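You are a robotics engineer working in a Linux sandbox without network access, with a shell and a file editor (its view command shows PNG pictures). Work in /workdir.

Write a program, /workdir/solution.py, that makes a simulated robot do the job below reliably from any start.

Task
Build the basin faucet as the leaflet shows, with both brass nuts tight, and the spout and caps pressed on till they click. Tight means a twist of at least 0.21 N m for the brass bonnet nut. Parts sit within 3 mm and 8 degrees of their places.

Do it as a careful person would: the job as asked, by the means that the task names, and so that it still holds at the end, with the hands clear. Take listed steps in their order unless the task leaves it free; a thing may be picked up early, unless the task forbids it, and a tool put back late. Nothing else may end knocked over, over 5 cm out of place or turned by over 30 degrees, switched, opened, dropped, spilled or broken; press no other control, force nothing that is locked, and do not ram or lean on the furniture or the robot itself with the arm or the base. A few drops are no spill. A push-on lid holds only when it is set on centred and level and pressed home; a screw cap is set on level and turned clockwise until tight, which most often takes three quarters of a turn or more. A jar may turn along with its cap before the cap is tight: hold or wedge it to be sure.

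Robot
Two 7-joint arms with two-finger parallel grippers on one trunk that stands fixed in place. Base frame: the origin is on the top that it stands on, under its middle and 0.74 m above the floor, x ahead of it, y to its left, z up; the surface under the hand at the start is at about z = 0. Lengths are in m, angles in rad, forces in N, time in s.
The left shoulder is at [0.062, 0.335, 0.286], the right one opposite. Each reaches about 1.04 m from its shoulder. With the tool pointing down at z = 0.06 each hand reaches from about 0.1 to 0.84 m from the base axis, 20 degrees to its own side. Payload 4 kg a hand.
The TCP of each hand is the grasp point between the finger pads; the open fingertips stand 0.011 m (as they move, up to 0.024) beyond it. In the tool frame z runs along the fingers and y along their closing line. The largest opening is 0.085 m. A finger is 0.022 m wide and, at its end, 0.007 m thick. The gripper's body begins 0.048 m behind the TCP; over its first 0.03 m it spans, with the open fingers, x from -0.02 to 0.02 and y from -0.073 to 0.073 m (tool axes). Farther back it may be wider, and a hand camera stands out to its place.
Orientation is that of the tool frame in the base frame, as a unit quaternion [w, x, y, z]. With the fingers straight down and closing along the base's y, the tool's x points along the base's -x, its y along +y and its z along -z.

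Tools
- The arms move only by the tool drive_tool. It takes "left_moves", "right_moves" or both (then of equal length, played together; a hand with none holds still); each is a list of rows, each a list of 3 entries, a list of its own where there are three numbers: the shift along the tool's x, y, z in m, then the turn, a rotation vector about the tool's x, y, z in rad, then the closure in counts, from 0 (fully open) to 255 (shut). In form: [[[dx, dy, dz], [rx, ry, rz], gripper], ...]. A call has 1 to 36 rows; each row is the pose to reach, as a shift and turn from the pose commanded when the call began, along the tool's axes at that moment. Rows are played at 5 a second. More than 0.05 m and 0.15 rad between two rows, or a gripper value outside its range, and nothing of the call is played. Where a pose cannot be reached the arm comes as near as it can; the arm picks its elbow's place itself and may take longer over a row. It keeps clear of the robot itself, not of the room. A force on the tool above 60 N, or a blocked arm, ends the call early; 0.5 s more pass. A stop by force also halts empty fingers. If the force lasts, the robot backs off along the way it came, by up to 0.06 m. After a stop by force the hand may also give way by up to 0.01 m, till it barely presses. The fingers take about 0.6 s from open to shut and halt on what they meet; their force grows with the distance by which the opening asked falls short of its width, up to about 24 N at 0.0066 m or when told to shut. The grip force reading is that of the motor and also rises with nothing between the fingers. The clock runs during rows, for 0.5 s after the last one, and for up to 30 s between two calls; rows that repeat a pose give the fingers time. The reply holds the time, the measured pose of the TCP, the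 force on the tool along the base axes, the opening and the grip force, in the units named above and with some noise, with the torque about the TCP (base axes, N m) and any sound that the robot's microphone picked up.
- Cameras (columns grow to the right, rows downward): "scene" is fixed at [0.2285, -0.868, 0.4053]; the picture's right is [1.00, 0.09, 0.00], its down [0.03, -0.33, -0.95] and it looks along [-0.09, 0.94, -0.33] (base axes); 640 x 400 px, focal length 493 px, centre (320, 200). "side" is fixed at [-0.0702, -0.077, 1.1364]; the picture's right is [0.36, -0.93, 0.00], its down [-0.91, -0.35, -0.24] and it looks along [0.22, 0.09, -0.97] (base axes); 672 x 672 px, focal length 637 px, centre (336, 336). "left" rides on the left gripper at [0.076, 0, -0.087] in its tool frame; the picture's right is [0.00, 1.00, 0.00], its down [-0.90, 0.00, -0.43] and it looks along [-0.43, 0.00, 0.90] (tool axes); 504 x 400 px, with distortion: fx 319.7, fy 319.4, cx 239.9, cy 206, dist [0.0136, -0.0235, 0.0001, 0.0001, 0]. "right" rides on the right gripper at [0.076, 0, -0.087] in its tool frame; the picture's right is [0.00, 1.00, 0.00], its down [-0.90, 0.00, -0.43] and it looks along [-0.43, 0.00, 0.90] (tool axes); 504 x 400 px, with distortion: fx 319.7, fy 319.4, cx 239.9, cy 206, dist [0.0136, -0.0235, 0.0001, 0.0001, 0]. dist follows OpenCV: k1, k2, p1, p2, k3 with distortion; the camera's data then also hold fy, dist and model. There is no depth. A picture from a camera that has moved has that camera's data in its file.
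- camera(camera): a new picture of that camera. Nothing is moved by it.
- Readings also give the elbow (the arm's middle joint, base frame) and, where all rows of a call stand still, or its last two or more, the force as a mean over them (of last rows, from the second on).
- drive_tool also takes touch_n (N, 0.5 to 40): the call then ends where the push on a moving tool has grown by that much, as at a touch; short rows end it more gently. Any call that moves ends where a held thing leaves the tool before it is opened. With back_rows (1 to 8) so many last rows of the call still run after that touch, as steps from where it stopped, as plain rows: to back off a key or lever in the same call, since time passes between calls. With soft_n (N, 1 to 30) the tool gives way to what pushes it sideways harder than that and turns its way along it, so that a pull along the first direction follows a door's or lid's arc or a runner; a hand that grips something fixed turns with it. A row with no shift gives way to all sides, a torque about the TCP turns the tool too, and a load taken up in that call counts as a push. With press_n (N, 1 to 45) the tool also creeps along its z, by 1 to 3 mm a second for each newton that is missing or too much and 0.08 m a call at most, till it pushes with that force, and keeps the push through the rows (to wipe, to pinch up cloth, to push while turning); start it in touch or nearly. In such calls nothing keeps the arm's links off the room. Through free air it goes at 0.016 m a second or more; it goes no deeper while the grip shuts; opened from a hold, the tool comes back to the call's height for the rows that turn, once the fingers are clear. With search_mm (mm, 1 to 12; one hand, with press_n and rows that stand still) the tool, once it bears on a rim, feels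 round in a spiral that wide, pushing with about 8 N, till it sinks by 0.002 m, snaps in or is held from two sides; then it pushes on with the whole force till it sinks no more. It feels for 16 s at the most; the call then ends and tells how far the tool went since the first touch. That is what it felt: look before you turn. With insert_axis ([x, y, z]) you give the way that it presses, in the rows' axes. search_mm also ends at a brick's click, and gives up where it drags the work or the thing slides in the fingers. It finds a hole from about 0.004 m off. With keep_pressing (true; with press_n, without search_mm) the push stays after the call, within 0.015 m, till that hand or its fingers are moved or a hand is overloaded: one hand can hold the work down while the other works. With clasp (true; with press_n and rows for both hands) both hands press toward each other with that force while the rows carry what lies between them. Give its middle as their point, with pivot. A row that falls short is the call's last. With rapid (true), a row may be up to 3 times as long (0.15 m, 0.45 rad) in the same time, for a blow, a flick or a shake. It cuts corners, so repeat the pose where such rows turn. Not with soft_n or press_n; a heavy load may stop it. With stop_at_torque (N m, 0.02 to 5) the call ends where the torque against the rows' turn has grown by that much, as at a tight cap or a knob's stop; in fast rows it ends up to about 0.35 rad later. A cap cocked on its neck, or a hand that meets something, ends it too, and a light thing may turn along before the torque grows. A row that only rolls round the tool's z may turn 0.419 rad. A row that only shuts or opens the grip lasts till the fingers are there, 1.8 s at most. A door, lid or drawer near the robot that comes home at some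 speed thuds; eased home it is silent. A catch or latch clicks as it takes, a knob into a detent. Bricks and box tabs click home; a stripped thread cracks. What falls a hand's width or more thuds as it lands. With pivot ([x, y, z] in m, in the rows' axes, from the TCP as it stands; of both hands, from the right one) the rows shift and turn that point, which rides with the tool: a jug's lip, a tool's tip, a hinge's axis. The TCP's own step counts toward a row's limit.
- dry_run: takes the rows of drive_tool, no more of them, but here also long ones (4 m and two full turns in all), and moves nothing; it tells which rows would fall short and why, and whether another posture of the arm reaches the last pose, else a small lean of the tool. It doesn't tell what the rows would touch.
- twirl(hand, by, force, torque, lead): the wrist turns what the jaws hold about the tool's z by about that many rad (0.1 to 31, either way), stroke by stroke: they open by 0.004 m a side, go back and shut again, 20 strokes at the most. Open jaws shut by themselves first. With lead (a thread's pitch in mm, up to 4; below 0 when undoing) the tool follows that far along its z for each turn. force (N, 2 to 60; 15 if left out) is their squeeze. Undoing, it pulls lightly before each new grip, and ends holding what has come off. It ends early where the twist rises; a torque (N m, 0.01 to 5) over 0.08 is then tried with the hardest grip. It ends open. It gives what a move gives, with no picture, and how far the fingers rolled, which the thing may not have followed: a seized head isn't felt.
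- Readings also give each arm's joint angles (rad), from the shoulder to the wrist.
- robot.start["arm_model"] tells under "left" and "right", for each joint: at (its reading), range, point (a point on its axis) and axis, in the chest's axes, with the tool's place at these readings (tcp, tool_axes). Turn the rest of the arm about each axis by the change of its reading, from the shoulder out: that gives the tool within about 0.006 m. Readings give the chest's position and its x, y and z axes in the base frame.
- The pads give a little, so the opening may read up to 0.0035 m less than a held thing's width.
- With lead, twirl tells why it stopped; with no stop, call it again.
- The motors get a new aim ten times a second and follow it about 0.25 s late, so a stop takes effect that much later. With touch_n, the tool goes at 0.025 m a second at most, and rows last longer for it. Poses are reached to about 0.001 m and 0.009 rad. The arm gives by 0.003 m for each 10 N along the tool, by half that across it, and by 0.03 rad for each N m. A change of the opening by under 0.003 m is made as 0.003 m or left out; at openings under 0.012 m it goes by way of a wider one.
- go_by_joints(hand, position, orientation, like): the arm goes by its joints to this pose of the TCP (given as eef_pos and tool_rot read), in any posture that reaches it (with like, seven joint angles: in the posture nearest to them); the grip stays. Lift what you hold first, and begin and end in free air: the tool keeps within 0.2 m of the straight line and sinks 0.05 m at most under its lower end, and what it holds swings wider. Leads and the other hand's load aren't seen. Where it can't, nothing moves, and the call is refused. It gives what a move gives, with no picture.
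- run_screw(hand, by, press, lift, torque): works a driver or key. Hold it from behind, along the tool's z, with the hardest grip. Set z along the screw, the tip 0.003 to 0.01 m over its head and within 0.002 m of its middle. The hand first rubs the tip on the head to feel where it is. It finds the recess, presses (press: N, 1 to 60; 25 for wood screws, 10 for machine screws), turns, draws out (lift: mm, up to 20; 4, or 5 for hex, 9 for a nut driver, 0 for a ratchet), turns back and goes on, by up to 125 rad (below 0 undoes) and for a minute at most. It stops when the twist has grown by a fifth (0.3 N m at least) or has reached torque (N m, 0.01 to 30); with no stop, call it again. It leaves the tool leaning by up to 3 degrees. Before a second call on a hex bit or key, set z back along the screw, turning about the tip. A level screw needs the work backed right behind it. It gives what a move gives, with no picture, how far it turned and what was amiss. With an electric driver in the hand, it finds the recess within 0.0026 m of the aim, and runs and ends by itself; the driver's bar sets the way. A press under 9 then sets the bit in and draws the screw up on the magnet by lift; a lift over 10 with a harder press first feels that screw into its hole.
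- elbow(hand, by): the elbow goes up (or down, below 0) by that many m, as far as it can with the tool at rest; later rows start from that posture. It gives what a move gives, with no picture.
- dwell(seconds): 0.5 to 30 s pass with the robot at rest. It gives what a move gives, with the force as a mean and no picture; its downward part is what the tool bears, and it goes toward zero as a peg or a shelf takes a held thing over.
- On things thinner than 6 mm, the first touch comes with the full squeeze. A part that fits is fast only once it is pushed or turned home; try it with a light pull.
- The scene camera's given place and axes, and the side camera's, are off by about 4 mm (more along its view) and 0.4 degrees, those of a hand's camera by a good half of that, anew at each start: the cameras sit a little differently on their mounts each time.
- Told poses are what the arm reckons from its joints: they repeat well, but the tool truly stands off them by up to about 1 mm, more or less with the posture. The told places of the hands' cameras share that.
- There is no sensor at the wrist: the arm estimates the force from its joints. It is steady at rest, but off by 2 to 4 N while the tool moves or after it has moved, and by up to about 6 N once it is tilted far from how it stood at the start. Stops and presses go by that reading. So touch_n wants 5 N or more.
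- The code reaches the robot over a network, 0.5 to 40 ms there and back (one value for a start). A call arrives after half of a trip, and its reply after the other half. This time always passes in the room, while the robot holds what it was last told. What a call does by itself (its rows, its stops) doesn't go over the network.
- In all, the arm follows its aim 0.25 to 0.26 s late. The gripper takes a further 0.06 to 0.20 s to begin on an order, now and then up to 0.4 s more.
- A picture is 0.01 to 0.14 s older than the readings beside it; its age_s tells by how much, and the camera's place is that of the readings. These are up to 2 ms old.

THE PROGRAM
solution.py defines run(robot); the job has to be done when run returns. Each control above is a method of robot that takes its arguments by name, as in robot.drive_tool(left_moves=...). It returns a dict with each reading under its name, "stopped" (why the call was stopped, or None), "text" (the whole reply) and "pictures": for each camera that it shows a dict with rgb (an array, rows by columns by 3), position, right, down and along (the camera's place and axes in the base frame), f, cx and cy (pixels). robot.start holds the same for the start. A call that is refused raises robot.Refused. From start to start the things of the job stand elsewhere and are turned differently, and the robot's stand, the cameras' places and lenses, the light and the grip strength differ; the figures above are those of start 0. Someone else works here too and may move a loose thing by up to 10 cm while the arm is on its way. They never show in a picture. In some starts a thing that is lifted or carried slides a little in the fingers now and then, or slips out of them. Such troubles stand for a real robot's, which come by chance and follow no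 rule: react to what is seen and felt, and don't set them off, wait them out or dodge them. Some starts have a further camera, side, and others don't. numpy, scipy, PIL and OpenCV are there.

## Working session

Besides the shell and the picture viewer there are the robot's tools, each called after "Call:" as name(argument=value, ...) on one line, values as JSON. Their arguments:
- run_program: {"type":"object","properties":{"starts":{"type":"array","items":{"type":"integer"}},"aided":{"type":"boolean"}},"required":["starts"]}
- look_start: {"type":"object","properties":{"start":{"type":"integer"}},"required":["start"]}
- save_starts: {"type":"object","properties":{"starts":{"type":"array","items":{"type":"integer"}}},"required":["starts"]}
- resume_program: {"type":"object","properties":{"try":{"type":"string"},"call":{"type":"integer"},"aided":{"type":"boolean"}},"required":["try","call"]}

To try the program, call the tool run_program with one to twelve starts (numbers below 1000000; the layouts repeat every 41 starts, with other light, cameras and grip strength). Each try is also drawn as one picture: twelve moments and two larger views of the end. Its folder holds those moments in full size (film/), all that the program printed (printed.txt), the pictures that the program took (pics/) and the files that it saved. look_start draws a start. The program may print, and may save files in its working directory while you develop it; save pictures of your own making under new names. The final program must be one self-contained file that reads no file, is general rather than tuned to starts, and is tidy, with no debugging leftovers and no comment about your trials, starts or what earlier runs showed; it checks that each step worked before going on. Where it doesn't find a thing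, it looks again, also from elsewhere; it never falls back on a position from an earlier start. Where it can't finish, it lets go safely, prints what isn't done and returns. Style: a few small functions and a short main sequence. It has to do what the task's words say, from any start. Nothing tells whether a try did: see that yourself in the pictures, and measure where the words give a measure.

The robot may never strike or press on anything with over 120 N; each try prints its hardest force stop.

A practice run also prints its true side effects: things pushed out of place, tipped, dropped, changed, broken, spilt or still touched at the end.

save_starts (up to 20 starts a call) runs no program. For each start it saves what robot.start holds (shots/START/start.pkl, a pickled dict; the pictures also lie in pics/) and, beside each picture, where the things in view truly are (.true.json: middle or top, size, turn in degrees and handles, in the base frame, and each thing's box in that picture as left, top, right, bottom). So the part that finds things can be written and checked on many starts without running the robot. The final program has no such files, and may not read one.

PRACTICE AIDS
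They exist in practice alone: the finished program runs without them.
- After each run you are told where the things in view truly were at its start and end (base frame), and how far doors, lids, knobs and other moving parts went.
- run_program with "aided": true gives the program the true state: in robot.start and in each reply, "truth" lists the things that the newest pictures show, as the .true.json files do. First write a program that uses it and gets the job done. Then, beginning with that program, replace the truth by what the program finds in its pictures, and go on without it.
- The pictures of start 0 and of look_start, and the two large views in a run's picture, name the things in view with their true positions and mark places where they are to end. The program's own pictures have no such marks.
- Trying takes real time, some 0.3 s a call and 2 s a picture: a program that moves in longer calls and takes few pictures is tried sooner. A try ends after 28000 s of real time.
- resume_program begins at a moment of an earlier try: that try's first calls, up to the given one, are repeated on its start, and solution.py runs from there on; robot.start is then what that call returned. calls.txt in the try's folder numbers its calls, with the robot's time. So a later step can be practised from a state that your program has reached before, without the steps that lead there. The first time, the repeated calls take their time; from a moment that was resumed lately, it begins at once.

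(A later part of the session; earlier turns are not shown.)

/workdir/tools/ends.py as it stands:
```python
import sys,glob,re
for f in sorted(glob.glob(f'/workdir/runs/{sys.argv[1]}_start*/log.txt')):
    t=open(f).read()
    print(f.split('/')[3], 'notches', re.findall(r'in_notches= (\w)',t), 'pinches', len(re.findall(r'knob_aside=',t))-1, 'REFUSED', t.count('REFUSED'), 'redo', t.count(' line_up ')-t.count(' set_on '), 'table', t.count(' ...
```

Call:
run_program(starts=[201,202,203,204,205,127,131,132,136,138,139,192], aided=true)

```text
start 201: the program ran to its end; ended at 1527 s after 890 calls; force stops 0; side effects: none; picture: runs/029_start201/film.png
truly, at the start (base frame, m): rubber seat middle [0.188, 0.301, 0.004], turned 137.0 degrees; red valve cartridge middle [0.414, 0.033, 0.031], turned 13.0 degrees; chrome valve cover middle [0.535, 0.364, 0.021], turned 169.0 degrees; cross handle middle [0.421, -0.122, 0.01], turned -175.0 degrees; rubber seat middle [0.393, 0.42, 0.004], turned -175.0 degrees; blue valve cartridge middle [0.294, 0.266, 0.031], turned -154.0 degrees; chrome valve cover middle [0.235, 0.228, 0.021], turned -171.0 degrees; cross handle middle [0.355, -0.474, 0.01], turned -140.0 degrees; nylon bushing middle [0.162, -0.165, 0.005], turned 75.0 degrees; chrome spout collar middle [0.084, -0.079, 0.007], turned 176.0 degrees; drain lift rod middle [0.434, 0.207, 0.062], turned -79.0 degrees; brass bonnet nut middle [0.297, 0.152, 0.009], turned -25.0 degrees; red index cap middle [0.269, -0.492, 0.007], turned 80.0 degrees; brass bonnet nut middle [0.159, 0.138, 0.009], turned -63.0 degrees; blue index cap middle [0.147, -0.098, 0.007], turned 50.0 degrees; chrome spout middle [0.345, -0.284, 0.016], turned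 -160.0 degrees
truly, at the end (base frame, m): rubber seat middle [0.305, -0.119, 0.034], turned -158.0 degrees; red valve cartridge middle [0.305, 0.04, 0.069], turned 90.0 degrees; chrome valve cover middle [0.305, -0.119, 0.051], turned 139.0 degrees; cross handle middle [0.305, 0.039, 0.082], turned 180.0 degrees; rubber seat middle [0.305, 0.039, 0.034], turned 102.0 degrees; blue valve cartridge middle [0.305, -0.12, 0.069], turned 89.0 degrees; chrome valve cover middle [0.305, 0.04, 0.051], turned 160.0 degrees; cross handle middle [0.305, -0.12, 0.082], turned -91.0 degrees; nylon bushing middle [0.305, -0.04, 0.035], turned 90.0 degrees; chrome spout collar middle [0.305, -0.04, 0.037], turned -124.0 degrees; drain lift rod middle [0.344, -0.04, 0.087], turned -60.0 degrees; brass bonnet nut middle [0.305, -0.12, 0.055], turned -74.0 degrees; red index cap middle [0.305, 0.04, 0.099], turned -174.0 degrees; brass bonnet nut middle [0.305, 0.04, 0.055], turned -92.0 degrees; blue index cap middle [0.305, -0.12, 0.099], turned 48.0 degrees; chrome spout middle [0.254, -0.04, 0.089], turned -91.0 degrees

start 202: the program ran to its end; ended at 1653 s after 939 calls; force stops 0; side effects: none; picture: runs/029_start202/film.png
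truly, at the start (base frame, m): rubber seat middle [0.463, 0.411, 0.004], turned -156.0 degrees; red valve cartridge middle [0.277, 0.644, 0.031], turned 115.0 degrees; chrome valve cover middle [0.187, 0.679, 0.021], turned -153.0 degrees; cross handle middle [0.204, -0.125, 0.01], turned 2.0 degrees; rubber seat middle [0.227, 0.482, 0.004], turned -71.0 degrees; blue valve cartridge middle [0.297, 0.579, 0.031], turned -106.0 degrees; chrome valve cover middle [0.174, 0.378, 0.021], turned -37.0 degrees; cross handle middle [0.337, -0.177, 0.01], turned -158.0 degrees; nylon bushing middle [0.585, 0.036, 0.005], turned -22.0 degrees; chrome spout collar middle [0.192, 0.246, 0.007], turned -72.0 degrees; drain lift rod middle [0.399, 0.45, 0.062], turned -79.0 degrees; brass bonnet nut middle [0.077, 0.456, 0.009], turned -4.0 degrees; red index cap middle [0.446, 0.06, 0.007], turned -5.0 degrees; brass bonnet nut middle [0.436, 0.36, 0.009], turned 139.0 degrees; blue index cap middle [0.264, -0.027, 0.007], turned -11.0 degrees; chrome spout middle [0.244, 0.088, 0.013], turned 149.0 degrees
truly, at the end (base frame, m): rubber seat middle [0.306, 0.34, 0.034], turned 165.0 degrees; red valve cartridge middle [0.305, 0.34, 0.069], turned 90.0 degrees; chrome valve cover middle [0.305, 0.18, 0.051], turned 119.0 degrees; cross handle middle [0.305, 0.18, 0.082], turned 90.0 degrees; rubber seat middle [0.305, 0.18, 0.034], turned 154.0 degrees; blue valve cartridge middle [0.305, 0.18, 0.069], turned -92.0 degrees; chrome valve cover middle [0.306, 0.34, 0.051], turned -51.0 degrees; cross handle middle [0.305, 0.34, 0.082], turned -90.0 degrees; nylon bushing middle [0.305, 0.26, 0.035], turned -37.0 degrees; chrome spout collar middle [0.305, 0.26, 0.037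], turned -72.0 degrees; drain lift rod middle [0.345, 0.261, 0.087], turned -120.0 degrees; red index cap middle [0.305, 0.34, 0.099], turned 54.0 degrees; brass bonnet nut middle [0.305, 0.34, 0.055], turned 126.0 degrees; blue index cap middle [0.305, 0.18, 0.099], turned 5.0 degrees; chrome spout middle [0.254, 0.261, 0.089], turned -91.0 degrees

start 203: the program ran to its end; ended at 1591 s after 895 calls; force stops 0; side effects: none; picture: runs/029_start203/film.png
truly, at the start (base frame, m): rubber seat middle [0.44, 0.271, 0.004], turned 166.0 degrees; red valve cartridge middle [0.479, 0.226, 0.031], turned -96.0 degrees; chrome valve cover middle [0.145, 0.103, 0.021], turned -62.0 degrees; cross handle middle [0.216, -0.41, 0.01], turned -145.0 degrees; rubber seat middle [0.121, -0.063, 0.004], turned 51.0 degrees; blue valve cartridge middle [0.381, -0.069, 0.031], turned 34.0 degrees; chrome valve cover middle [0.166, 0.22, 0.021], turned 75.0 degrees; cross handle middle [0.052, -0.432, 0.01], turned -95.0 degrees; nylon bushing middle [0.309, -0.573, 0.005], turned 100.0 degrees; chrome spout collar middle [0.136, -0.133, 0.007], turned -123.0 degrees; drain lift rod middle [0.393, 0.095, 0.062], turned -67.0 degrees; brass bonnet nut middle [0.38, 0.396, 0.009], turned -153.0 degrees; red index cap middle [0.314, -0.476, 0.007], turned -5.0 degrees; brass bonnet nut middle [0.341, 0.299, 0.009], turned 159.0 degrees; blue index cap middle [0.55, -0.367, 0.007], turned 100.0 degrees; chrome spout middle [0.274, -0.251, 0.013], turned -30.0 degrees
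truly, at the end (base frame, m): rubber seat middle [0.255, -0.17, 0.034], turned 103.0 degrees; red valve cartridge middle [0.255, -0.01, 0.069], turned -91.0 degrees; chrome valve cover middle [0.255, -0.01, 0.051], turned -46.0 degrees; cross handle middle [0.255, -0.011, 0.082], turned -91.0 degrees; rubber seat middle [0.255, -0.01, 0.034], turned 72.0 degrees; blue valve cartridge middle [0.255, -0.17, 0.069], turned -92.0 degrees; chrome valve cover middle [0.255, -0.17, 0.051], turned 91.0 degrees; cross handle middle [0.255, -0.17, 0.082], turned -90.0 degrees; nylon bushing middle [0.255, -0.09, 0.035], turned 160.0 degrees; chrome spout collar middle [0.255, -0.09, 0.037], turned -76.0 degrees; drain lift rod middle [0.296, -0.091, 0.087], turned -90.0 degrees; brass bonnet nut middle [0.255, -0.17, 0.055], turned 98.0 degrees; red index cap middle [0.255, -0.01, 0.099], turned 68.0 degrees; brass bonnet nut middle [0.255, -0.01, 0.055], turned 125.0 degrees; blue index cap middle [0.255, -0.17, 0.099], turned 143.0 degrees; chrome spout middle [0.204, -0.089, 0.089], turned -91.0 degrees

start 204: the program ran to its end; ended at 1604 s after 891 calls; force stops 0; side effects: none; picture: runs/029_start204/film.png
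truly, at the start (base frame, m): rubber seat middle [0.153, 0.054, 0.004], turned 4.0 degrees; red valve cartridge middle [0.257, 0.352, 0.031], turned -69.0 degrees; chrome valve cover middle [0.376, 0.024, 0.021], turned -10.0 degrees; cross handle middle [0.207, -0.451, 0.01], turned -5.0 degrees; rubber seat middle [0.217, 0.071, 0.004], turned -81.0 degrees; blue valve cartridge middle [0.315, 0.334, 0.031], turned 104.0 degrees; chrome valve cover middle [-0.002, 0.182, 0.021], turned 2.0 degrees; cross handle middle [-0.01, -0.451, 0.01], turned 177.0 degrees; nylon bushing middle [0.174, -0.005, 0.005], turned -75.0 degrees; chrome spout collar middle [0.387, -0.093, 0.007], turned -122.0 degrees; drain lift rod middle [0.383, 0.163, 0.062], turned -90.0 degrees; brass bonnet nut middle [0.09, -0.074, 0.009], turned 42.0 degrees; red index cap middle [0.378, -0.268, 0.007], turned 75.0 degrees; brass bonnet nut middle [0.253, 0.137, 0.009], turned 28.0 degrees; blue index cap middle [0.295, -0.433, 0.007], turned -12.0 degrees; chrome spout middle [0.203, -0.287, 0.013], turned -47.0 degrees
truly, at the end (base frame, m): rubber seat middle [0.255, -0.009, 0.034], turned -16.0 degrees; red valve cartridge middle [0.255, -0.01, 0.069], turned -92.0 degrees; chrome valve cover middle [0.255, -0.01, 0.051], turned 5.0 degrees; cross handle middle [0.255, -0.01, 0.082], turned 90.0 degrees; rubber seat middle [0.256, -0.17, 0.034], turned -77.0 degrees; blue valve cartridge middle [0.255, -0.17, 0.069], turned 89.0 degrees; chrome valve cover middle [0.255, -0.17, 0.051], turned 46.0 degrees; cross handle middle [0.255, -0.17, 0.082], turned 0.0 degrees; nylon bushing middle [0.255, -0.09, 0.035], turned 59.0 degrees; chrome spout collar middle [0.255, -0.09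, 0.037], turned -152.0 degrees; drain lift rod middle [0.295, -0.089, 0.087], turned -135.0 degrees; brass bonnet nut middle [0.255, -0.01, 0.055], turned 125.0 degrees; red index cap middle [0.255, -0.01, 0.099], turned 90.0 degrees; brass bonnet nut middle [0.255, -0.17, 0.055], turned -40.0 degrees; blue index cap middle [0.255, -0.17, 0.099], turned 66.0 degrees; chrome spout middle [0.204, -0.09, 0.089], turned -90.0 degrees

start 205: the program ran to its end; ended at 1754 s after 1002 calls; force stops 0; side effects: none; picture: runs/029_start205/film.png
truly, at the start (base frame, m): rubber seat middle [0.425, 0.113, 0.004], turned 84.0 degrees; red valve cartridge middle [0.184, 0.407, 0.031], turned 60.0 degrees; chrome valve cover middle [0.355, 0.449, 0.021], turned -152.0 degrees; cross handle middle [0.095, -0.208, 0.01], turned -167.0 degrees; rubber seat middle [0.151, 0.163, 0.004], turned 133.0 degrees; blue valve cartridge middle [0.224, 0.298, 0.031], turned -27.0 degrees; chrome valve cover middle [0.203, 0.541, 0.021], turned -9.0 degrees; cross handle middle [0.4, -0.007, 0.01], turned -18.0 degrees; nylon bushing middle [0.448, 0.27, 0.005], turned 56.0 degrees; chrome spout collar middle [0.157, 0.091, 0.007], turned -30.0 degrees; drain lift rod middle [0.428, 0.434, 0.062], turned -98.0 degrees; brass bonnet nut middle [0.449, 0.325, 0.009], turned -169.0 degrees; red index cap middle [0.313, -0.198, 0.007], turned 128.0 degrees; brass bonnet nut middle [0.576, 0.501, 0.009], turned -167.0 degrees; blue index cap middle [0.292, -0.328, 0.007], turned 85.0 degrees; chrome spout middle [0.24, -0.067, 0.013], turned -179.0 degrees
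truly, at the end (base frame, m): rubber seat middle [0.305, 0.24, 0.034], turned 104.0 degrees; red valve cartridge middle [0.305, 0.24, 0.069], turned -91.0 degrees; chrome valve cover middle [0.305, 0.24, 0.051], turned 178.0 degrees; cross handle middle [0.305, 0.08, 0.082], turned 90.0 degrees; rubber seat middle [0.305, 0.081, 0.034], turned 104.0 degrees; blue valve cartridge middle [0.305, 0.08, 0.069], turned 89.0 degrees; chrome valve cover middle [0.305, 0.08, 0.051], turned -83.0 degrees; cross handle middle [0.305, 0.24, 0.082], turned 90.0 degrees; nylon bushing middle [0.305, 0.16, 0.035], turned -48.0 degrees; chrome spout collar middle [0.305, 0.16, 0.037], turned -75.0 degrees; drain lift rod middle [0.345, 0.16, 0.087], turned -105.0 degrees; brass bonnet nut middle [0.305, 0.24, 0.055], turned 141.0 degrees; red index cap middle [0.305, 0.24, 0.099], turned 143.0 degrees; brass bonnet nut middle [0.305, 0.08, 0.055], turned 106.0 degrees; blue index cap middle [0.305, 0.08, 0.099], turned 98.0 degrees; chrome spout middle [0.254, 0.161, 0.089], turned -91.0 degrees
trouble: the fingers don't hold the nut

start 127: the program ran to its end; ended at 1632 s after 934 calls; force stops 0; side effects: none; picture: runs/029_start127/film.png
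truly, at the start (base frame, m): rubber seat middle [0.475, 0.242, 0.004], turned -68.0 degrees; red valve cartridge middle [0.407, 0.099, 0.031], turned -161.0 degrees; chrome valve cover middle [0.254, 0.442, 0.021], turned -94.0 degrees; cross handle middle [0.097, -0.125, 0.01], turned -110.0 degrees; rubber seat middle [0.456, 0.058, 0.004], turned -57.0 degrees; blue valve cartridge middle [0.213, 0.205, 0.031], turned -46.0 degrees; chrome valve cover middle [0.279, 0.259, 0.021], turned -101.0 degrees; cross handle middle [0.34, -0.406, 0.01], turned 150.0 degrees; nylon bushing middle [0.196, -0.372, 0.005], turned 83.0 degrees; chrome spout collar middle [0.452, -0.103, 0.007], turned 0.0 degrees; drain lift rod middle [0.403, 0.289, 0.062], turned -70.0 degrees; brass bonnet nut middle [0.079, 0.117, 0.009], turned -160.0 degrees; red index cap middle [0.172, -0.007, 0.007], turned -54.0 degrees; brass bonnet nut middle [0.412, 0.195, 0.009], turned -152.0 degrees; blue index cap middle [0.373, -0.144, 0.007], turned -7.0 degrees; chrome spout middle [0.284, -0.156, 0.013], turned 172.0 degrees
truly, at the end (base frame, m): rubber seat middle [0.305, 0.14, 0.034], turned -148.0 degrees; red valve cartridge middle [0.305, 0.14, 0.069], turned -91.0 degrees; chrome valve cover middle [0.305, -0.02, 0.051], turned 175.0 degrees; cross handle middle [0.305, -0.02, 0.082], turned -90.0 degrees; rubber seat middle [0.305, -0.02, 0.034], turned -29.0 degrees; blue valve cartridge middle [0.305, -0.02, 0.069], turned -91.0 degrees; chrome valve cover middle [0.305, 0.14, 0.051], turned -117.0 degrees; cross handle middle [0.305, 0.14, 0.082], turned -90.0 degrees; nylon bushing middle [0.305, 0.06, 0.035], turned -8.0 degrees; chrome spout collar middle [0.305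, 0.06, 0.037], turned 0.0 degrees; drain lift rod middle [0.344, 0.06, 0.087], turned -90.0 degrees; brass bonnet nut middle [0.305, -0.02, 0.055], turned 135.0 degrees; red index cap middle [0.305, 0.14, 0.099], turned -23.0 degrees; brass bonnet nut middle [0.305, 0.14, 0.055], turned -155.0 degrees; blue index cap middle [0.305, -0.02, 0.099], turned -7.0 degrees; chrome spout middle [0.254, 0.061, 0.089], turned -91.0 degrees
trouble: the fingers don't hold the seat

start 131: the program ran to its end; ended at 1760 s after 979 calls; force stops 0; side effects: none; picture: runs/029_start131/film.png
truly, at the start (base frame, m): rubber seat middle [0.176, 0.238, 0.004], turned 25.0 degrees; red valve cartridge middle [0.305, 0.585, 0.031], turned 76.0 degrees; chrome valve cover middle [0.252, 0.365, 0.021], turned -31.0 degrees; cross handle middle [0.136, 0.122, 0.01], turned 158.0 degrees; rubber seat middle [0.303, 0.521, 0.004], turned -35.0 degrees; blue valve cartridge middle [0.469, 0.332, 0.031], turned -151.0 degrees; chrome valve cover middle [0.448, 0.262, 0.021], turned -10.0 degrees; cross handle middle [0.272, -0.075, 0.01], turned -118.0 degrees; nylon bushing middle [0.421, -0.044, 0.005], turned -26.0 degrees; chrome spout collar middle [0.544, -0.212, 0.007], turned -63.0 degrees; drain lift rod middle [0.368, 0.419, 0.062], turned -93.0 degrees; brass bonnet nut middle [0.12, 0.422, 0.009], turned -55.0 degrees; red index cap middle [0.432, 0.047, 0.007], turned -4.0 degrees; brass bonnet nut middle [0.534, 0.5, 0.009], turned -12.0 degrees; blue index cap middle [0.346, -0.278, 0.007], turned 16.0 degrees; chrome spout middle [0.413, 0.069, 0.017], turned 145.0 degrees
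truly, at the end (base frame, m): rubber seat middle [0.305, 0.241, 0.034], turned 46.0 degrees; chrome valve cover middle [0.305, 0.24, 0.051], turned -44.0 degrees; cross handle middle [0.305, 0.08, 0.082], turned 180.0 degrees; rubber seat middle [0.305, 0.08, 0.034], turned -113.0 degrees; blue valve cartridge middle [0.305, 0.08, 0.069], turned 88.0 degrees; chrome valve cover middle [0.305, 0.08, 0.051], turned -84.0 degrees; cross handle middle [0.305, 0.241, 0.082], turned -90.0 degrees; nylon bushing middle [0.305, 0.16, 0.035], turned -42.0 degrees; chrome spout collar middle [0.305, 0.16, 0.037], turned -17.0 degrees; drain lift rod middle [0.346, 0.158, 0.087], turned -121.0 degrees; brass bonnet nut middle [0.305, 0.24, 0.055], turned -3.0 degrees; red index cap middle [0.305, 0.24, 0.099], turned -19.0 degrees; brass bonnet nut middle [0.305, 0.08, 0.055], turned -154.0 degrees; blue index cap middle [0.305, 0.08, 0.099], turned 23.0 degrees; chrome spout middle [0.254, 0.161, 0.089], turned -91.0 degrees

start 132: the program ran to its end; ended at 1849 s after 1066 calls; force stops 0; side effects: none; picture: runs/029_start132/film.png
truly, at the start (base frame, m): rubber seat middle [0.109, 0.175, 0.004], turned 165.0 degrees; red valve cartridge middle [0.407, 0.136, 0.031], turned -106.0 degrees; chrome valve cover middle [0.253, 0.552, 0.021], turned -112.0 degrees; cross handle middle [0.199, -0.254, 0.01], turned 92.0 degrees; rubber seat middle [0.419, 0.007, 0.004], turned -173.0 degrees; blue valve cartridge middle [0.46, 0.167, 0.031], turned 97.0 degrees; chrome valve cover middle [0.304, 0.46, 0.021], turned 66.0 degrees; cross handle middle [0.302, -0.364, 0.01], turned -78.0 degrees; nylon bushing middle [0.068, -0.237, 0.005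], turned -101.0 degrees; chrome spout collar middle [0.405, -0.118, 0.007], turned 148.0 degrees; drain lift rod middle [0.424, 0.32, 0.062], turned -91.0 degrees; brass bonnet nut middle [0.186, 0.117, 0.009], turned 133.0 degrees; red index cap middle [0.327, -0.294, 0.007], turned -47.0 degrees; brass bonnet nut middle [0.553, 0.314, 0.009], turned -101.0 degrees; blue index cap middle [0.208, 0.006, 0.007], turned -12.0 degrees; chrome spout middle [0.414, 0.007, 0.013], turned 71.0 degrees
truly, at the end (base frame, m): rubber seat middle [0.305, 0.14, 0.034], turned -166.0 degrees; red valve cartridge middle [0.305, 0.14, 0.069], turned -92.0 degrees; chrome valve cover middle [0.305, -0.02, 0.051], turned 128.0 degrees; cross handle middle [0.305, -0.02, 0.082], turned 91.0 degrees; rubber seat middle [0.306, -0.02, 0.034], turned 50.0 degrees; blue valve cartridge middle [0.305, -0.021, 0.069], turned -92.0 degrees; chrome valve cover middle [0.305, 0.14, 0.051], turned -24.0 degrees; cross handle middle [0.305, 0.141, 0.082], turned 90.0 degrees; nylon bushing middle [0.305, 0.06, 0.035], turned 154.0 degrees; chrome spout collar middle [0.306, 0.06, 0.037], turned -172.0 degrees; drain lift rod middle [0.345, 0.059, 0.087], turned -111.0 degrees; brass bonnet nut middle [0.305, -0.02, 0.055], turned 54.0 degrees; red index cap middle [0.305, 0.14, 0.099], turned -28.0 degrees; brass bonnet nut middle [0.305, 0.14, 0.055], turned 118.0 degrees; blue index cap middle [0.305, -0.021, 0.099], turned -55.0 degrees; chrome spout middle [0.254, 0.061, 0.089], turned -91.0 degrees
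trouble: the fingers don't hold the blue cartridge
trouble: the fingers don't hold the collar

start 136: the program ran to its end; ended at 2281 s after 1267 calls; force stops 0; side effects: none; picture: runs/029_start136/film.png
truly, at the start (base frame, m): rubber seat middle [0.671, -0.034, 0.004], turned -6.0 degrees; red valve cartridge middle [0.623, -0.071, 0.031], turned -94.0 degrees; chrome valve cover middle [0.559, -0.071, 0.021], turned 158.0 degrees; cross handle middle [0.129, 0.236, 0.01], turned -40.0 degrees; rubber seat middle [0.646, 0.137, 0.004], turned -174.0 degrees; blue valve cartridge middle [0.604, 0.193, 0.031], turned -144.0 degrees; chrome valve cover middle [0.805, 0.103, 0.021], turned -1.0 degrees; cross handle middle [0.424, 0.255, 0.01], turned 72.0 degrees; nylon bushing middle [0.431, 0.167, 0.005], turned 176.0 degrees; chrome spout collar middle [0.472, -0.109, 0.007], turned 165.0 degrees; drain lift rod middle [0.752, -0.063, 0.062], turned -172.0 degrees; brass bonnet nut middle [0.793, 0.289, 0.009], turned -137.0 degrees; red index cap middle [0.131, 0.114, 0.007], turned -120.0 degrees; brass bonnet nut middle [0.92, 0.25, 0.009], turned 78.0 degrees; blue index cap middle [0.234, 0.096, 0.007], turned 79.0 degrees; chrome spout middle [0.337, 0.279, 0.013], turned -79.0 degrees
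truly, at the end (base frame, m): rubber seat middle [0.591, 0.045, 0.034], turned 40.0 degrees; red valve cartridge middle [0.59, 0.044, 0.069], turned 179.0 degrees; chrome valve cover middle [0.43, 0.045, 0.051], turned 179.0 degrees; cross handle middle [0.43, 0.045, 0.082], turned 0.0 degrees; rubber seat middle [0.43, 0.045, 0.034], turned -122.0 degrees; blue valve cartridge middle [0.43, 0.045, 0.069], turned 180.0 degrees; chrome valve cover middle [0.59, 0.045, 0.051], turned -16.0 degrees; cross handle middle [0.59, 0.045, 0.082], turned -1.0 degrees; nylon bushing middle [0.51, 0.045, 0.035], turned -170.0 degrees; chrome spout collar middle [0.51, 0.045, 0.037], turned 165.0 degrees; drain lift rod middle [0.511, 0.004, 0.087], turned -165.0 degrees; brass bonnet nut middle [0.59, 0.045, 0.055], turned 100.0 degrees; red index cap middle [0.59, 0.044, 0.099], turned -157.0 degrees; brass bonnet nut middle [0.43, 0.045, 0.055], turned -25.0 degrees; blue index cap middle [0.43, 0.045, 0.099], turned 64.0 degrees; chrome spout middle [0.51, 0.096, 0.089], turned -179.0 degrees
trouble: the fingers don't hold the seat
trouble: the seat can't be reached
trouble: the fingers don't hold the cover
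trouble: the fingers don't hold the cover

start 138: the program ran to its end; ended at 1677 s after 968 calls; force stops 0; side effects: none; picture: runs/029_start138/film.png
truly, at the start (base frame, m): rubber seat middle [0.409, 0.093, 0.004], turned 52.0 degrees; red valve cartridge middle [0.49, -0.051, 0.031], turned -14.0 degrees; chrome valve cover middle [0.223, -0.051, 0.021], turned 119.0 degrees; cross handle middle [0.236, -0.596, 0.01], turned 109.0 degrees; rubber seat middle [0.337, -0.026, 0.004], turned 108.0 degrees; blue valve cartridge middle [0.49, -0.128, 0.031], turned 51.0 degrees; chrome valve cover middle [0.116, 0.223, 0.021], turned -19.0 degrees; cross handle middle [0.524, -0.707, 0.01], turned -16.0 degrees; nylon bushing middle [0.202, -0.114, 0.005], turned -83.0 degrees; chrome spout collar middle [0.397, -0.236, 0.007], turned -149.0 degrees; drain lift rod middle [0.415, -0.09, 0.062], turned -80.0 degrees; brass bonnet nut middle [0.315, 0.158, 0.009], turned 81.0 degrees; red index cap middle [0.172, -0.305, 0.007], turned 96.0 degrees; brass bonnet nut middle [0.474, -0.337, 0.009], turned -71.0 degrees; blue index cap middle [0.464, -0.256, 0.007], turned 128.0 degrees; chrome spout middle [0.447, -0.524, 0.013], turned 175.0 degrees
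truly, at the end (base frame, m): rubber seat middle [0.305, -0.32, 0.034], turned 16.0 degrees; red valve cartridge middle [0.305, -0.16, 0.069], turned -91.0 degrees; chrome valve cover middle [0.305, -0.16, 0.051], turned 104.0 degrees; cross handle middle [0.305, -0.32, 0.082], turned -180.0 degrees; rubber seat middle [0.305, -0.16, 0.034], turned 79.0 degrees; blue valve cartridge middle [0.305, -0.32, 0.069], turned -92.0 degrees; chrome valve cover middle [0.304, -0.32, 0.051], turned -33.0 degrees; cross handle middle [0.305, -0.16, 0.082], turned 90.0 degrees; nylon bushing middle [0.305, -0.24, 0.035], turned -38.0 degrees; chrome spout collar middle [0.305, -0.24, 0.037], turned -179.0 degrees; drain lift rod middle [0.342, -0.24, 0.087], turned -165.0 degrees; brass bonnet nut middle [0.305, -0.32, 0.055], turned 19.0 degrees; red index cap middle [0.305, -0.16, 0.099], turned -53.0 degrees; brass bonnet nut middle [0.305, -0.16, 0.055], turned -53.0 degrees; blue index cap middle [0.305, -0.32, 0.099], turned 173.0 degrees; chrome spout middle [0.254, -0.239, 0.089], turned -91.0 degrees
trouble: the fingers don't hold the seat

start 139: the program ran to its end; ended at 1451 s after 817 calls; force stops 0; side effects: none; picture: runs/029_start139/film.png
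truly, at the start (base frame, m): rubber seat middle [0.403, -0.129, 0.004], turned 13.0 degrees; red valve cartridge middle [0.364, 0.24, 0.031], turned 103.0 degrees; chrome valve cover middle [0.311, 0.097, 0.021], turned 95.0 degrees; cross handle middle [0.53, -0.449, 0.01], turned -35.0 degrees; rubber seat middle [0.215, -0.152, 0.004], turned -150.0 degrees; blue valve cartridge middle [0.385, 0.062, 0.031], turned 39.0 degrees; chrome valve cover middle [0.099, 0.158, 0.021], turned -121.0 degrees; cross handle middle [0.224, -0.64, 0.01], turned 163.0 degrees; nylon bushing middle [0.422, -0.054, 0.005], turned -1.0 degrees; chrome spout collar middle [0.306, -0.335, 0.007], turned -67.0 degrees; drain lift rod middle [0.493, 0.123, 0.062], turned -90.0 degrees; brass bonnet nut middle [0.226, 0.308, 0.009], turned -86.0 degrees; red index cap middle [0.154, -0.555, 0.007], turned 123.0 degrees; brass bonnet nut middle [0.213, -0.058, 0.009], turned -1.0 degrees; blue index cap middle [0.47, -0.3, 0.007], turned 96.0 degrees; chrome spout middle [0.381, -0.29, 0.016], turned 13.0 degrees
truly, at the end (base frame, m): rubber seat middle [0.304, -0.06, 0.034], turned -8.0 degrees; red valve cartridge middle [0.305, -0.06, 0.069], turned 89.0 degrees; chrome valve cover middle [0.305, -0.22, 0.051], turned 50.0 degrees; cross handle middle [0.305, -0.22, 0.082], turned 0.0 degrees; rubber seat middle [0.306, -0.22, 0.034], turned -151.0 degrees; blue valve cartridge middle [0.305, -0.22, 0.069], turned 88.0 degrees; chrome valve cover middle [0.305, -0.06, 0.051], turned -151.0 degrees; cross handle middle [0.305, -0.059, 0.082], turned -90.0 degrees; nylon bushing middle [0.304, -0.14, 0.035], turned 43.0 degrees; chrome spout collar middle [0.305, -0.14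, 0.037], turned -97.0 degrees; drain lift rod middle [0.344, -0.141, 0.087], turned -150.0 degrees; brass bonnet nut middle [0.305, -0.06, 0.055], turned -165.0 degrees; red index cap middle [0.305, -0.06, 0.099], turned -101.0 degrees; brass bonnet nut middle [0.305, -0.22, 0.055], turned -34.0 degrees; blue index cap middle [0.305, -0.22, 0.099], turned 112.0 degrees; chrome spout middle [0.254, -0.139, 0.089], turned -91.0 degrees

start 192: the program ran to its end; ended at 1939 s after 1130 calls; force stops 0; side effects: none; picture: runs/029_start192/film.png
truly, at the start (base frame, m): rubber seat middle [0.364, 0.218, 0.004], turned 176.0 degrees; red valve cartridge middle [0.433, -0.102, 0.031], turned 168.0 degrees; chrome valve cover middle [0.152, -0.015, 0.021], turned 88.0 degrees; cross handle middle [0.156, -0.155, 0.01], turned -89.0 degrees; rubber seat middle [0.494, 0.261, 0.004], turned 141.0 degrees; blue valve cartridge middle [0.375, 0.104, 0.031], turned -157.0 degrees; chrome valve cover middle [0.084, 0.091, 0.021], turned -87.0 degrees; cross handle middle [0.32, -0.647, 0.01], turned -40.0 degrees; nylon bushing middle [0.362, -0.416, 0.005], turned -148.0 degrees; chrome spout collar middle [0.41, -0.23, 0.007], turned -36.0 degrees; drain lift rod middle [0.432, 0.13, 0.062], turned -92.0 degrees; brass bonnet nut middle [0.539, 0.17, 0.009], turned 130.0 degrees; red index cap middle [0.297, -0.564, 0.007], turned -113.0 degrees; brass bonnet nut middle [0.434, -0.027, 0.009], turned -90.0 degrees; blue index cap middle [0.239, -0.193, 0.007], turned -17.0 degrees; chrome spout middle [0.175, -0.508, 0.013], turned -119.0 degrees
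truly, at the end (base frame, m): rubber seat middle [0.305, -0.219, 0.034], turned 104.0 degrees; red valve cartridge middle [0.305, -0.06, 0.069], turned 90.0 degrees; chrome valve cover middle [0.305, -0.221, 0.051], turned 75.0 degrees; cross handle middle [0.305, -0.06, 0.082], turned -1.0 degrees; rubber seat middle [0.306, -0.06, 0.034], turned 88.0 degrees; blue valve cartridge middle [0.305, -0.22, 0.069], turned -91.0 degrees; chrome valve cover middle [0.306, -0.06, 0.051], turned -87.0 degrees; cross handle middle [0.305, -0.22, 0.082], turned 90.0 degrees; chrome spout collar middle [0.305, -0.14, 0.037], turned -21.0 degrees; drain lift rod middle [0.345, -0.139, 0.087], turned 135.0 degrees; brass bonnet nut middle [0.305, -0.06, 0.055], turned 29.0 degrees; red index cap middle [0.305, -0.06, 0.099], turned 10.0 degrees; brass bonnet nut middle [0.305, -0.22, 0.055], turned -141.0 degrees; blue index cap middle [0.305, -0.22, 0.099], turned 128.0 degrees; chrome spout middle [0.254, -0.139, 0.089], turned -91.0 degrees
trouble: the fingers don't hold the bushing
trouble: the fingers don't hold the rod
```

```bash
cd /workdir; ls; wc -l src/*.py; cat tools/build.sh; python tools/ends.py 029 | head -60
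```

```text
dev
log.txt
out
pics
runs
shots
solution.py
src
src_v0
src_v1
src_v2
src_v3
src_v4
src_v5
src_v6
src_v7
start0
tools
  207 src/a_geometry.py
  163 src/b_things.py
  155 src/c_arm.py
  226 src/d_vision.py
  186 src/e_finding.py
  271 src/f_planning.py
  127 src/g_bench.py
  384 src/h_job.py
 1719 total
#!/bin/bash
# build.sh [dev]
cd /workdir; cat src/*.py > solution.py
[ "$1" = dev ] && cat dev/logwrap.py >> solution.py
python -c "import ast;ast.parse(open('solution.py').read())" && wc -l solution.py
029_start127 notches ['T', 'T'] pinches 3 REFUSED 0 redo 1 table 1 hand 1 notshown 0 cpu max 66.3
029_start131 notches ['T', 'T'] pinches 4 REFUSED 1 redo 2 table 2 hand 1 notshown 0 cpu max 68.3
029_start132 notches ['T', 'T'] pinches 1 REFUSED 0 redo 1 table 3 hand 2 notshown 0 cpu max 66.1
029_start136 notches ['T', 'T'] pinches 1 REFUSED 0 redo 2 table 2 hand 1 notshown 0 cpu max 67.6
029_start138 notches ['T', 'T'] pinches 2 REFUSED 0 redo 1 table 1 hand 1 notshown 0 cpu max 64.5
029_start139 notches ['T', 'T'] pinches 1 REFUSED 0 redo 1 table 0 hand 1 notshown 0 cpu max 64.2
029_start192 notches ['T', 'T'] pinches 2 REFUSED 0 redo 1 table 2 hand 2 notshown 0 cpu max 64.8
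029_start201 notches ['T', 'T'] pinches 3 REFUSED 0 redo 1 table 1 hand 1 notshown 0 cpu max 65.9
029_start202 notches ['T', 'T'] pinches 3 REFUSED 1 redo 2 table 1 hand 1 notshown 0 cpu max 63.2
029_start203 notches ['T', 'T'] pinches 2 REFUSED 0 redo 1 table 1 hand 1 notshown 0 cpu max 66.4
029_start204 notches ['T', 'T'] pinches 1 REFUSED 1 redo 1 table 2 hand 1 notshown 1 cpu max 69.8
029_start205 notches ['T', 'F', 'T'] pinches 3 REFUSED 0 redo 1 table 2 hand 1 notshown 0 cpu max 64.4
```

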